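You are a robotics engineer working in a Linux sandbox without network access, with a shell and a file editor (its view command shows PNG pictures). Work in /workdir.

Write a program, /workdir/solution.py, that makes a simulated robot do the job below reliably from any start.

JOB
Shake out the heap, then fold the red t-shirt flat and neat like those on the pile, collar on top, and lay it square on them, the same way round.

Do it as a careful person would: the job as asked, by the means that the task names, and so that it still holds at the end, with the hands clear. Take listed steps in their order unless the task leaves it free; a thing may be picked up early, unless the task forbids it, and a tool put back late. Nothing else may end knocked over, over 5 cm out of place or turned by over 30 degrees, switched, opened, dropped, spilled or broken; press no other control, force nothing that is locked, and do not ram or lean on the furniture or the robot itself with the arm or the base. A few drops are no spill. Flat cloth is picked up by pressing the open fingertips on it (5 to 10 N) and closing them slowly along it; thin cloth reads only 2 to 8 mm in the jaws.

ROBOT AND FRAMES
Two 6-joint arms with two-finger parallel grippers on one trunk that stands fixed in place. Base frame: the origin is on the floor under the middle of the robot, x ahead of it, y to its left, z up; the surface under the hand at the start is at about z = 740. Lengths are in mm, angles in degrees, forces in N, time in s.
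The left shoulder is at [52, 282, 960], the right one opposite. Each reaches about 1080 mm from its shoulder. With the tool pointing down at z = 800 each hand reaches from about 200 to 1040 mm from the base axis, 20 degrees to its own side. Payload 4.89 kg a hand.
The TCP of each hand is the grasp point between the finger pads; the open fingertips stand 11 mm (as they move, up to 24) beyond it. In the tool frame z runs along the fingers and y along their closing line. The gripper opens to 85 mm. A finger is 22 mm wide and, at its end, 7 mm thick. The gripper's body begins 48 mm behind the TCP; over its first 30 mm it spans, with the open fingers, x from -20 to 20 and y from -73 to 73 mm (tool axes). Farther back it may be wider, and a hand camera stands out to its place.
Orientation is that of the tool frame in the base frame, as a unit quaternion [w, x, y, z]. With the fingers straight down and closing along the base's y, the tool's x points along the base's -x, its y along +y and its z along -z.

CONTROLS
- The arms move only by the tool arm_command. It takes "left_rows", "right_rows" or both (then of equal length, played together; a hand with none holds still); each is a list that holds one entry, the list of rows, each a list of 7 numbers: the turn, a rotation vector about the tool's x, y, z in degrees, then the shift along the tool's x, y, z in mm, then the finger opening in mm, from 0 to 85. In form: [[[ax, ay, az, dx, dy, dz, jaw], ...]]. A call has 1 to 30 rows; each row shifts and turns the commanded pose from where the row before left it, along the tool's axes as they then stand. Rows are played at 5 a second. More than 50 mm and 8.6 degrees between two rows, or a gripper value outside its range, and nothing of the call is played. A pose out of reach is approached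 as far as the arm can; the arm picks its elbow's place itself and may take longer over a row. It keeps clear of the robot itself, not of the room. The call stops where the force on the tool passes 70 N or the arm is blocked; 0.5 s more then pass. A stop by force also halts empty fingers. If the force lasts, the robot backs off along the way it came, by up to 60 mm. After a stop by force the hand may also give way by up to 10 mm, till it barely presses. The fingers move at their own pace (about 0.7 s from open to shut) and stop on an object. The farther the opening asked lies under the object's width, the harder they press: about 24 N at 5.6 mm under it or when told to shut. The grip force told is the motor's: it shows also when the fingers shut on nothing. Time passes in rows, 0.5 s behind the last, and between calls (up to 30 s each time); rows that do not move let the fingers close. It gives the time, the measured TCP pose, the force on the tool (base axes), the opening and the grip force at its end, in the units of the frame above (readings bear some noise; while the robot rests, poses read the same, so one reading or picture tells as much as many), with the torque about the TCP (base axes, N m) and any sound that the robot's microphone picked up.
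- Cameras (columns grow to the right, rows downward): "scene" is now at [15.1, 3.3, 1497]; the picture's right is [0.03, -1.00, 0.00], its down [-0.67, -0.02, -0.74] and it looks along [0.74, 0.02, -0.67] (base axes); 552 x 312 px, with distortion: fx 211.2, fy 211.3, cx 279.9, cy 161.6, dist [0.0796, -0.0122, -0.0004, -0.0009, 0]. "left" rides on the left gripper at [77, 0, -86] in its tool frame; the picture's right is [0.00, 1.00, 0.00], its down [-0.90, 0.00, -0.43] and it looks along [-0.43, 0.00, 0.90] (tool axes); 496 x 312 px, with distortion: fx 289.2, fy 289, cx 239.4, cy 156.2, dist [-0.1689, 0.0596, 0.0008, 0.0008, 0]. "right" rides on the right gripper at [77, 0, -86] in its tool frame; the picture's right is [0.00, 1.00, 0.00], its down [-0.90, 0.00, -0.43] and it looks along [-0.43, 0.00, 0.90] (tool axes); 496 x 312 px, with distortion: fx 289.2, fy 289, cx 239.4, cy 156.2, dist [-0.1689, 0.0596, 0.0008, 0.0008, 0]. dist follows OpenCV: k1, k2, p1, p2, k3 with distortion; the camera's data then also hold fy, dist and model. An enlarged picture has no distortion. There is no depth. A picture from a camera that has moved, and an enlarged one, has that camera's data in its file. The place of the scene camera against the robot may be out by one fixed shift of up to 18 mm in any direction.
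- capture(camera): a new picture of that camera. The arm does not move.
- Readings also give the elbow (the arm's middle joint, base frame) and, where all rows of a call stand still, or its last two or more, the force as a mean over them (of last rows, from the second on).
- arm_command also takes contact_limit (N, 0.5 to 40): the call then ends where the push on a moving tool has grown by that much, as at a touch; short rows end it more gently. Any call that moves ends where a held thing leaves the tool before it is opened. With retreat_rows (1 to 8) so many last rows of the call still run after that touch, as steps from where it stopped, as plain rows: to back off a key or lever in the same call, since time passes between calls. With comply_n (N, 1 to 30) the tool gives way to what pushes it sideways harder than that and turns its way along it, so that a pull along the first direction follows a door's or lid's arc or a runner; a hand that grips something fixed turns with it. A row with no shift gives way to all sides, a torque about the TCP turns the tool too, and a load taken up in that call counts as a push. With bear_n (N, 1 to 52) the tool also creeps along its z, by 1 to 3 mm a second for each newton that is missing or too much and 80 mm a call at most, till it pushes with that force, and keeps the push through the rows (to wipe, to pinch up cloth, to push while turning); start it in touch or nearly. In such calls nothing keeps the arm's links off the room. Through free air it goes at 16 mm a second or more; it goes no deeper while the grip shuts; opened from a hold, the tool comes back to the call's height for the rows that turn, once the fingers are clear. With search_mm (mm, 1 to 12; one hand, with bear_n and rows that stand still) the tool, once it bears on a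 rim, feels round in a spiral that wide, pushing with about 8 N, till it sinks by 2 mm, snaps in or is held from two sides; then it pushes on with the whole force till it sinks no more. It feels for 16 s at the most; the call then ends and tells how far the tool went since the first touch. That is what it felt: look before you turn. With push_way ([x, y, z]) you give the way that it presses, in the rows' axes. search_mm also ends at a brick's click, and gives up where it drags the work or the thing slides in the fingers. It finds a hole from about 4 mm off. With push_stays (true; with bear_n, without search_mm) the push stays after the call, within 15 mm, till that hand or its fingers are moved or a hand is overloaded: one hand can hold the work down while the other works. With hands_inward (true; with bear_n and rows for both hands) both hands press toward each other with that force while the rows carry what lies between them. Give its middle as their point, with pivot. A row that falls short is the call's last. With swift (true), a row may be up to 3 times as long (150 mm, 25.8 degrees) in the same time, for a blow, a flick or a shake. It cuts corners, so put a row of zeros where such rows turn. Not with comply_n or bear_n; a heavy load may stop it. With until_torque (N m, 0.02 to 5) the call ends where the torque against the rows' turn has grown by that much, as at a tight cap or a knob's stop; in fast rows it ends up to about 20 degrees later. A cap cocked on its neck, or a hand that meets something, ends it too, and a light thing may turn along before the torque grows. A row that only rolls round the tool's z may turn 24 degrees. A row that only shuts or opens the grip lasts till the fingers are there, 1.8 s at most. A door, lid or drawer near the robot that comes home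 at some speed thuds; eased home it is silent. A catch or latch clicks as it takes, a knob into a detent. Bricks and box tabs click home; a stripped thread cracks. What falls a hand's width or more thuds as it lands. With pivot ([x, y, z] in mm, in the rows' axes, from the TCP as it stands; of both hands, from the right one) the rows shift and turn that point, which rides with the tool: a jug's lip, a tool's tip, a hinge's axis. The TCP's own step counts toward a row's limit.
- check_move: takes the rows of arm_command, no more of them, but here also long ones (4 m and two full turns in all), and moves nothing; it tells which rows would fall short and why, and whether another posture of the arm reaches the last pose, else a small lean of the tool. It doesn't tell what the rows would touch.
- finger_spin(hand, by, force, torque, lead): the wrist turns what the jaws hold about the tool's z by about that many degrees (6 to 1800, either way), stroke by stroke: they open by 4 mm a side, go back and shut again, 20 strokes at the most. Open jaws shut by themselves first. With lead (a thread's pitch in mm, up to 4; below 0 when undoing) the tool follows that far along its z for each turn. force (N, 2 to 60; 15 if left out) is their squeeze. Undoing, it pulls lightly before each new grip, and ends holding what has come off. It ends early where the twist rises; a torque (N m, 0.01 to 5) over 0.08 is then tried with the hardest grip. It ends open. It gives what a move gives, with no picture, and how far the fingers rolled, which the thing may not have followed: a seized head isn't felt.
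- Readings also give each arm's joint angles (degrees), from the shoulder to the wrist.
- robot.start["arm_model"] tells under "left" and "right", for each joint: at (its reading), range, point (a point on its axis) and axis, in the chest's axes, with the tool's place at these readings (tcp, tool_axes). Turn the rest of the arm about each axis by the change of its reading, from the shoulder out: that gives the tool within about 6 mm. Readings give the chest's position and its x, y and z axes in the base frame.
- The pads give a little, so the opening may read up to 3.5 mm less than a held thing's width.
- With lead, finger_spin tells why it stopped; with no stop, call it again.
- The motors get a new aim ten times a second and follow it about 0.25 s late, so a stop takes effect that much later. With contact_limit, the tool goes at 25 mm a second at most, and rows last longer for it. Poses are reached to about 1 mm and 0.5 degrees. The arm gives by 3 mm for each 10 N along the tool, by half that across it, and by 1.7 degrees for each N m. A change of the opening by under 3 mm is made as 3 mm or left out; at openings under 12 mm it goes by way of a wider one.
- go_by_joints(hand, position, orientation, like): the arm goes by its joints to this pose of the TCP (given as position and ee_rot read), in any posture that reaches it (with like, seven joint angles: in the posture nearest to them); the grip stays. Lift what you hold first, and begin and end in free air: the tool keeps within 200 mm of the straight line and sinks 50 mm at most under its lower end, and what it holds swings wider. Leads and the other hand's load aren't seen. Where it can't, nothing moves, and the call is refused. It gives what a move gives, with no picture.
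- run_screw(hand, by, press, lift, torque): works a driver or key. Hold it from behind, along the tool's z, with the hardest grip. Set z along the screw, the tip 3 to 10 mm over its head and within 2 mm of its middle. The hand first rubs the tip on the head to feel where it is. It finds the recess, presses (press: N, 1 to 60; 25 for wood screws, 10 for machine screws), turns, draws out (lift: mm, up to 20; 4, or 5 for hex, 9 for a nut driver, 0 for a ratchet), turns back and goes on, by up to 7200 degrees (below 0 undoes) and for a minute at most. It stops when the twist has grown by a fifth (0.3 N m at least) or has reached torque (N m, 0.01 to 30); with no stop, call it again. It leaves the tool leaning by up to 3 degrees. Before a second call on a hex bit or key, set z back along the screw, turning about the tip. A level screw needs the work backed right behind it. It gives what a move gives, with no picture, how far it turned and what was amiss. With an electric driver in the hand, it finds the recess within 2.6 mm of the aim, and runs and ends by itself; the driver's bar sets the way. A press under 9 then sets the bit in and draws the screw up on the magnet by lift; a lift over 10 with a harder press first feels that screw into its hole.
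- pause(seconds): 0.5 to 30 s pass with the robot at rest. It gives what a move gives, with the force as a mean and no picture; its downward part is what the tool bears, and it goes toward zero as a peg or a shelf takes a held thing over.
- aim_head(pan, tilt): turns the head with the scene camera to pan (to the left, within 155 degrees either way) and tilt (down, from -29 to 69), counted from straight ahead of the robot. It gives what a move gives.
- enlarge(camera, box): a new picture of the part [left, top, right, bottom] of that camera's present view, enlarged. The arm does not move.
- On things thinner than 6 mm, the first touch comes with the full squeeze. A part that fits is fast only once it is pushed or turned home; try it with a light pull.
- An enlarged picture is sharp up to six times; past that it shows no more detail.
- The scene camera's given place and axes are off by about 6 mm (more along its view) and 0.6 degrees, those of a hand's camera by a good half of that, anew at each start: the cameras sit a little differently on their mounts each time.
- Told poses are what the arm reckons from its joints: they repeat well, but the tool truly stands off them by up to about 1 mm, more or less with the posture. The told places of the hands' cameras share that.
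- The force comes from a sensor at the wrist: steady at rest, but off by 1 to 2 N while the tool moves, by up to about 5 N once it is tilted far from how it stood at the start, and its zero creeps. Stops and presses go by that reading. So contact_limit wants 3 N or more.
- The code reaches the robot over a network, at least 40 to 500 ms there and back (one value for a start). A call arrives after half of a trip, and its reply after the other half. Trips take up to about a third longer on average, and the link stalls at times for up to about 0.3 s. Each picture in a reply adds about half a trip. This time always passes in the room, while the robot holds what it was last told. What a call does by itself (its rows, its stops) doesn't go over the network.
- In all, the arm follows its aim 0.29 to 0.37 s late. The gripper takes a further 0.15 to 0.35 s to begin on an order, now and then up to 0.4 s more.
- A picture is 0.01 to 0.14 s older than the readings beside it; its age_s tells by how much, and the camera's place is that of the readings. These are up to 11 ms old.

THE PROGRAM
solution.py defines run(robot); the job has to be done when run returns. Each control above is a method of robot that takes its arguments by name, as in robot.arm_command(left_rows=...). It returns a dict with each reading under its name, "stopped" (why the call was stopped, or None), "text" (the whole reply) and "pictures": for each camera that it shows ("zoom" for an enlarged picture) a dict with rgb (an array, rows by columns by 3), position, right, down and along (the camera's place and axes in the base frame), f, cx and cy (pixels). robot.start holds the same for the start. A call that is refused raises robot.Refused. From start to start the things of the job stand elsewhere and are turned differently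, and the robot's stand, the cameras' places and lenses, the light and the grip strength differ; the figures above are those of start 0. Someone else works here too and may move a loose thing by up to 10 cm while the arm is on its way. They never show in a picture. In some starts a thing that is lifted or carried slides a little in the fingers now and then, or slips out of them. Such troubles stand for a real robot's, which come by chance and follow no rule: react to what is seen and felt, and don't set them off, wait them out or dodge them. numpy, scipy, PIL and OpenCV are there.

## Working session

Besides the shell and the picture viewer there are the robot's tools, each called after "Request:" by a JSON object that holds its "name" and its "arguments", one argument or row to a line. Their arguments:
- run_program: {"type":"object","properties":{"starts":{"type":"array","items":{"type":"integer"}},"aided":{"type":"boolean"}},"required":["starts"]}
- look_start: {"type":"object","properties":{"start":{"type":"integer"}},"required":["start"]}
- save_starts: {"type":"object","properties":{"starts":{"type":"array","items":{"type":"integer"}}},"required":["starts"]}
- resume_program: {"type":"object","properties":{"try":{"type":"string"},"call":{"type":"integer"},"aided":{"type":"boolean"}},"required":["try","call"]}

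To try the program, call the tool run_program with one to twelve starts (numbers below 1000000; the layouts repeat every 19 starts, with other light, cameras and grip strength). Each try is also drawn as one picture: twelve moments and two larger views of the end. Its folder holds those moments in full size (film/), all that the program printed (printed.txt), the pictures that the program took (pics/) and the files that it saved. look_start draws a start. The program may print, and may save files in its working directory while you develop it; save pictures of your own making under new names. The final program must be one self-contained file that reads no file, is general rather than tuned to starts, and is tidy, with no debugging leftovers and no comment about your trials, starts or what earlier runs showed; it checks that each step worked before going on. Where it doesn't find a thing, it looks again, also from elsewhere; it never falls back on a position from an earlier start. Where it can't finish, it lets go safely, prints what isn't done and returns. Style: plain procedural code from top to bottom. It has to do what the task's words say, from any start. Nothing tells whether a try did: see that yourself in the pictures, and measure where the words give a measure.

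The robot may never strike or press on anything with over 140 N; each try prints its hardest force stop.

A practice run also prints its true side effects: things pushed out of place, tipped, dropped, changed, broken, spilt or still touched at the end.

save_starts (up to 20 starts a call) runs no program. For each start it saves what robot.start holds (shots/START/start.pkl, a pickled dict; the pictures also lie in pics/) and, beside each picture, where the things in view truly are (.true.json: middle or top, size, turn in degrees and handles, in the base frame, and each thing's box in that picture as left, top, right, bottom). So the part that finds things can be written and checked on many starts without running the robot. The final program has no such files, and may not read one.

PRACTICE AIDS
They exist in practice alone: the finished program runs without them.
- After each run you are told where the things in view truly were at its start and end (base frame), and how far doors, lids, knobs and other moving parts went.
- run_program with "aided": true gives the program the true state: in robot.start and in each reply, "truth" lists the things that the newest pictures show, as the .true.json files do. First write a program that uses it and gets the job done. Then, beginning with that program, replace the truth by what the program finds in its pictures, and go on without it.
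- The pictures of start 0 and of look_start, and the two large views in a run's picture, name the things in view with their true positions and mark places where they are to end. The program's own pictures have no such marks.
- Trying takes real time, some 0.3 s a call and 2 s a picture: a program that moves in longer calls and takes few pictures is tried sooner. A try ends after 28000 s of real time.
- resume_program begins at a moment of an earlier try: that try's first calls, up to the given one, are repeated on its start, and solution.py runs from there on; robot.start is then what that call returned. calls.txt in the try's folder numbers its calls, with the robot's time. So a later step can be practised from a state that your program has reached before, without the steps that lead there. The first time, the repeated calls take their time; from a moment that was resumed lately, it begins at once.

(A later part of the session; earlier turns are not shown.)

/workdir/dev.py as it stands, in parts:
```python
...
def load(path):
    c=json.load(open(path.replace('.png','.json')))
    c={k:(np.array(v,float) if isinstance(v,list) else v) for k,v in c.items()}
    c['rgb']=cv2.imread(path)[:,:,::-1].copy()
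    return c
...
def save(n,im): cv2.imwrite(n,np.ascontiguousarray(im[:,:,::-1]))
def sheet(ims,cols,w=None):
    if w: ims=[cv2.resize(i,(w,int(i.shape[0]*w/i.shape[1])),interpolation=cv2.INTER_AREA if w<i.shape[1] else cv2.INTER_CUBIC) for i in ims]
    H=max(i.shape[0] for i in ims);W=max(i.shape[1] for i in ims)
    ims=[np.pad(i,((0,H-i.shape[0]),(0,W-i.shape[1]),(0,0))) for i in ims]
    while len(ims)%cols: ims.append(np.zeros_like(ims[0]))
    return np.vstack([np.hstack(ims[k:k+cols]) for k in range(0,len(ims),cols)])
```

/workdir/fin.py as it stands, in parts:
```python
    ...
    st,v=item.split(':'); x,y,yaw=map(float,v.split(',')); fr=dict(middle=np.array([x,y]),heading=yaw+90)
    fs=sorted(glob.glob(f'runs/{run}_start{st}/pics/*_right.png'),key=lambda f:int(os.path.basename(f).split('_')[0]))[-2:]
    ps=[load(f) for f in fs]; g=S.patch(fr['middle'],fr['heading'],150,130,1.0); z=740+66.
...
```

View /workdir/v/a.png

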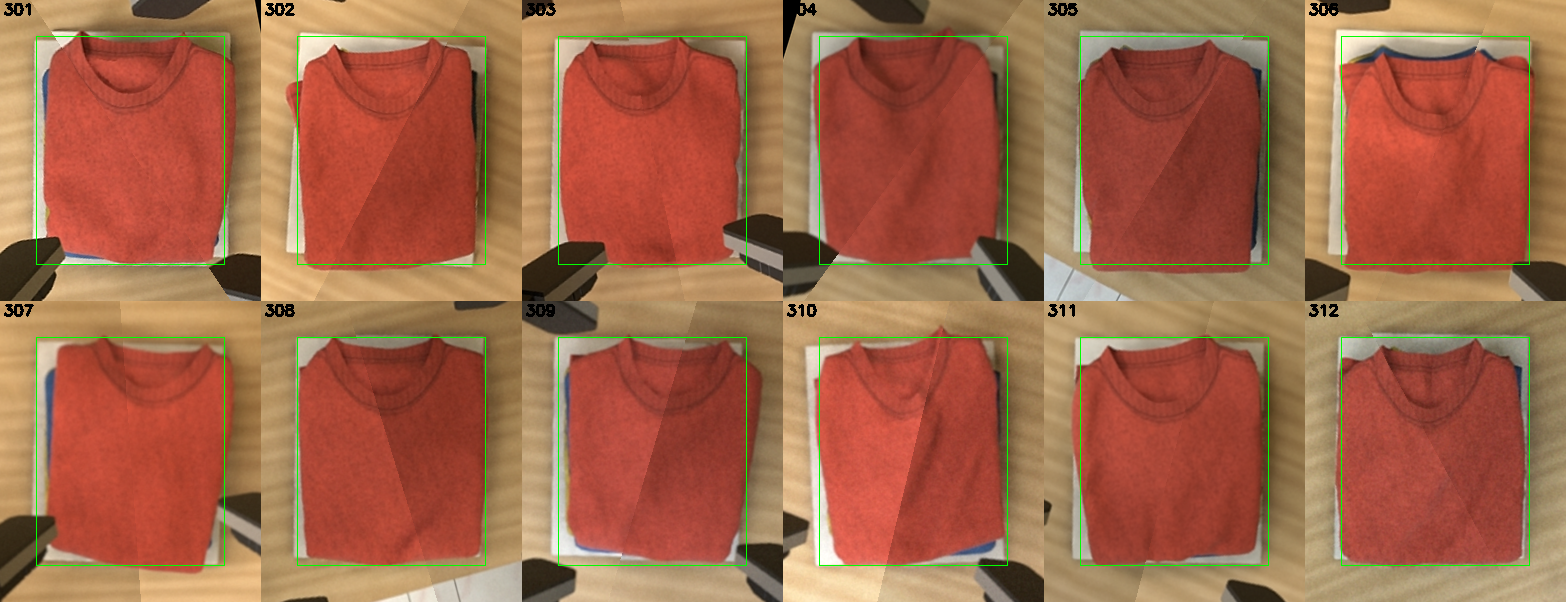

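```bash
cd /workdir; ls runs/035_start306 runs/035_start306/film; for s in 301 302 303 304 305 306 307 308 309 310 311 312; do echo $s $(wc -l < runs/035_start$s/calls.txt) "$(cat runs/035_start$s/printed.txt | head -5)"; done; wc -l solution.py
```

```text
runs/035_start306:
calls.txt
film
film.png
pics
printed.txt
solution.py

runs/035_start306/film:
00_0s.png
01_49s.png
02_86s.png
03_152s.png
04_245s.png
05_347s.png
06_541s.png
07_707s.png
08_875s.png
09_1078s.png
10_1264s.png
11_1514s.png
301 160 
302 412 
303 147 
304 146 
305 160 
306 648 
307 159 
308 160 
309 148 
310 512 
311 202 
312 159 
1054 solution.py
```

```bash
cd /workdir; cat > big.py <<'E'
import sys,glob,os
from dev import *
run=sys.argv[1]; ims=[]
for st in sys.argv[2:]:
    fs=sorted(glob.glob(f'runs/{run}_start{st}/pics/*_right.png'),key=lambda f:int(os.path.basename(f).split('_')[0]))[-2:]
    for f in fs:
        im=cv2.resize(load(f)['rgb'],None,fx=1.6,fy=1.6,interpolation=cv2.INTER_CUBIC); cv2.putText(im,st,(3,20),0,0.7,(0,0,0),2); ims.append(im)
save('v/b.png',sheet(ims,2))
E
python big.py 035 310 306 302
```

```text
(no output)
```

View /workdir/v/b.png

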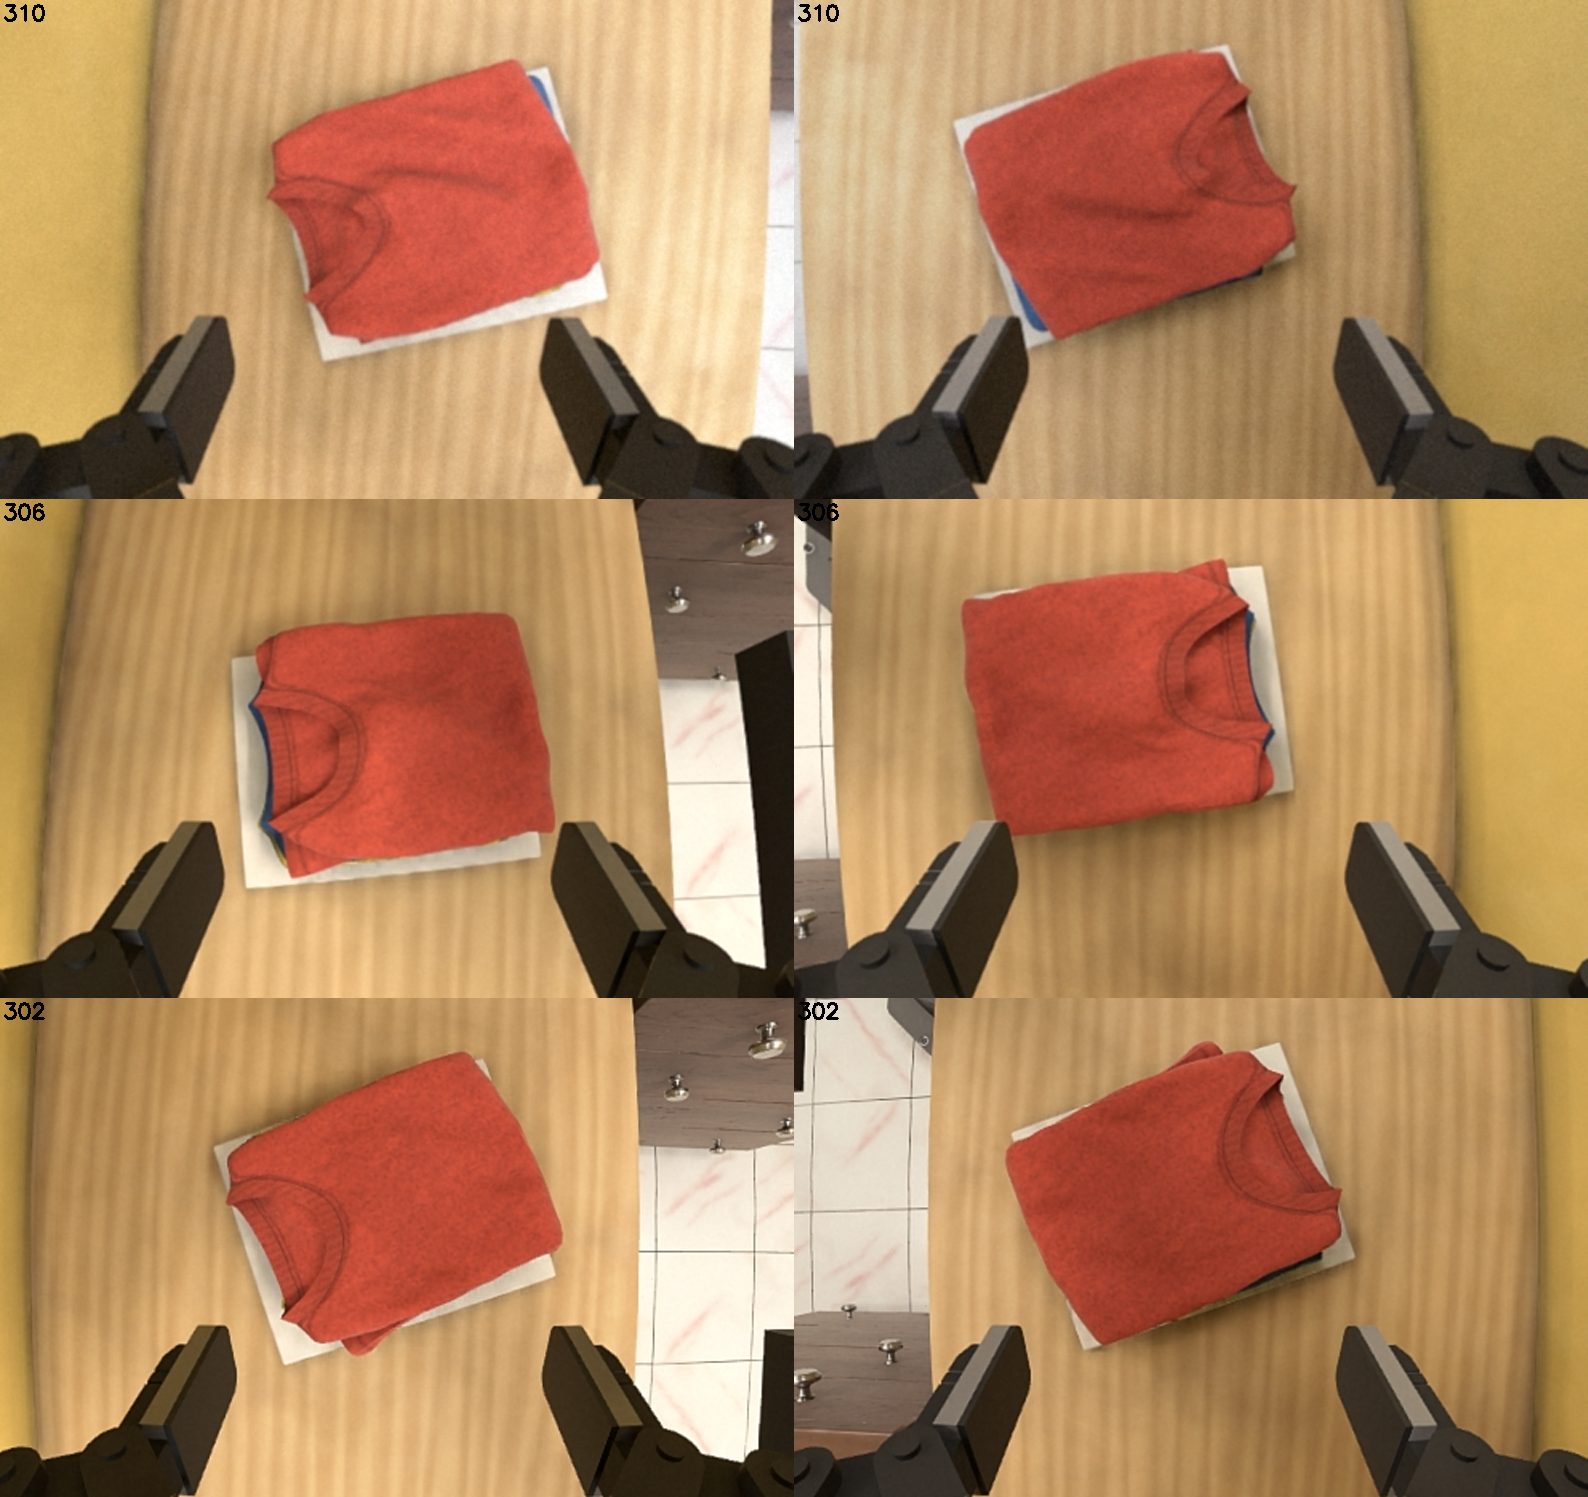

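View /workdir/runs/035_start310/film.png

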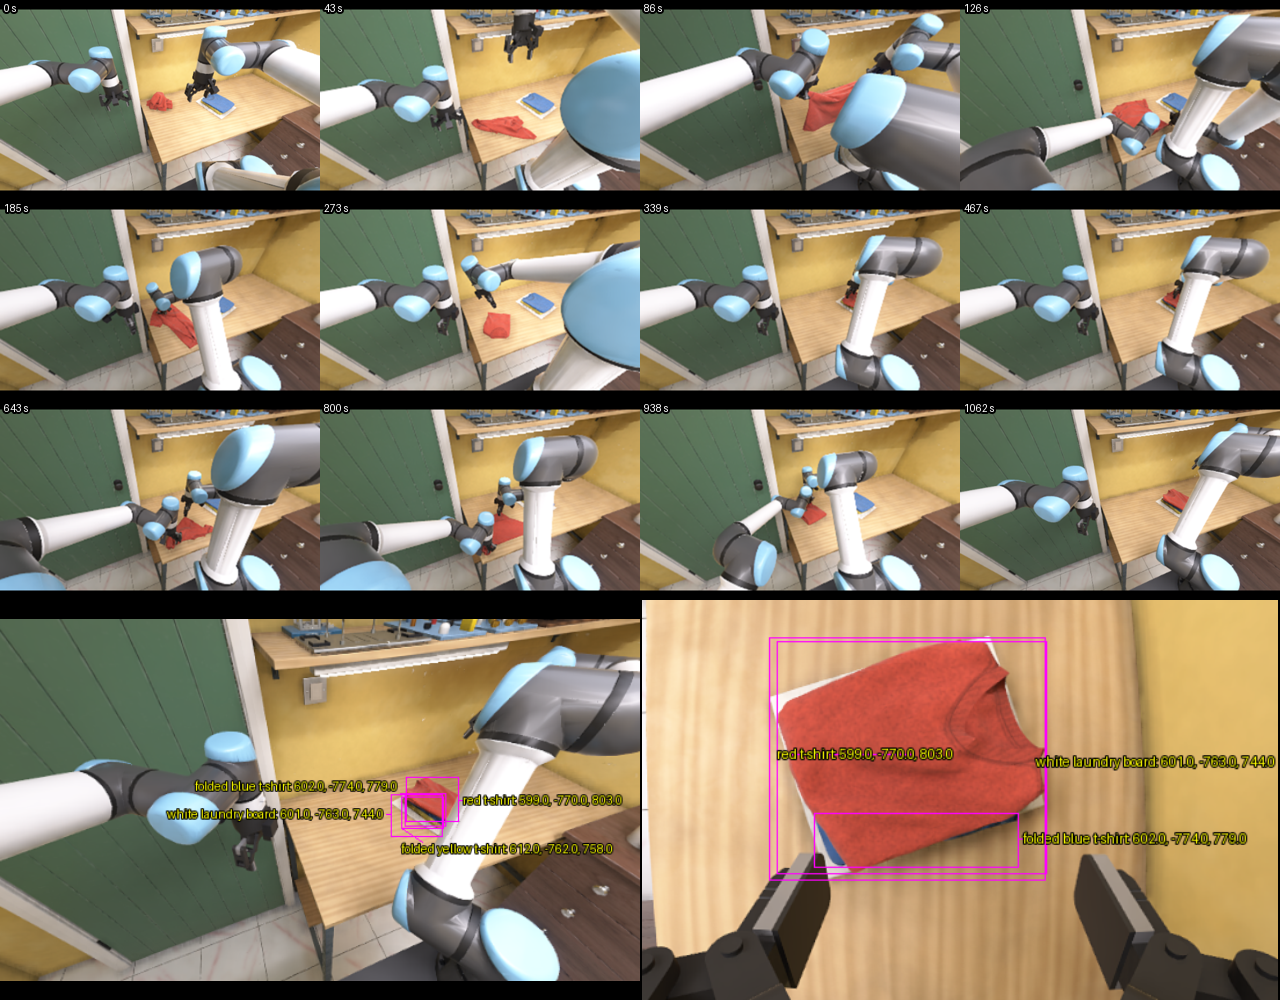

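```bash
cd /workdir; python big.py 035 304 307 309; grep -n -i "force\|stop" runs/035_start306/calls.txt | head; head -5 runs/035_start306/calls.txt | cut -c1-300; cat fseq.py
```

```text
1 1.2 s arm_command
2 2.9 s arm_command
3 3.2 s capture
4 5.6 s arm_command
5 5.9 s capture
import sys,glob,os
from dev import *
import solution as S
ims=[]
for st in sys.argv[2].split(','):
    fs=sorted(glob.glob(f'runs/{sys.argv[1]}_start{st}/pics/*_right.png'),key=lambda f:int(os.path.basename(f).split('_')[0]))
    ps=[load(f) for f in fs]
    c=[S.table_corner(dict(p,position=p['position']-[0,0,740])) for p in ps[:3] if p['position'][2]>1290 and p['position'][0]<400][0]
    for p in ps: p['position']=p['position']-c
    hi=[i for i,p in enumerate(ps) if p['position'][2]>540 and abs(p['position'][1]+235)<40 and i>3]
    for i in hi[-6:]:
        p=ps[i]; g=S.patch(np.array([270.,-232]),11,250,170,1.6)[::-1,::-1]
        im=cv2.remap(p['rgb'],*np.moveaxis(S.project(p,g,12).astype(np.float32),-1,0),cv2.INTER_CUBIC); cv2.putText(im,str(st),(3,14),0,0.5,(0,0,0),2); ims.append(im)
    low=[i for i,p in enumerate(ps) if i>hi[-1] and 340<p['position'][2]<375 and p['position'][1]>-420]
    for i in low[:2][-1:]:
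        p=ps[i]; g=S.patch(np.array([215.,-209]),145,250,170,1.6)[::-1,::-1]
        ims.append(cv2.remap(p['rgb'],*np.moveaxis(S.project(p,g,20).astype(np.float32),-1,0),cv2.INTER_CUBIC))
    while len(ims)%7: ims.append(ims[-1]*0)
save('v/a.png',sheet(ims,7))
```

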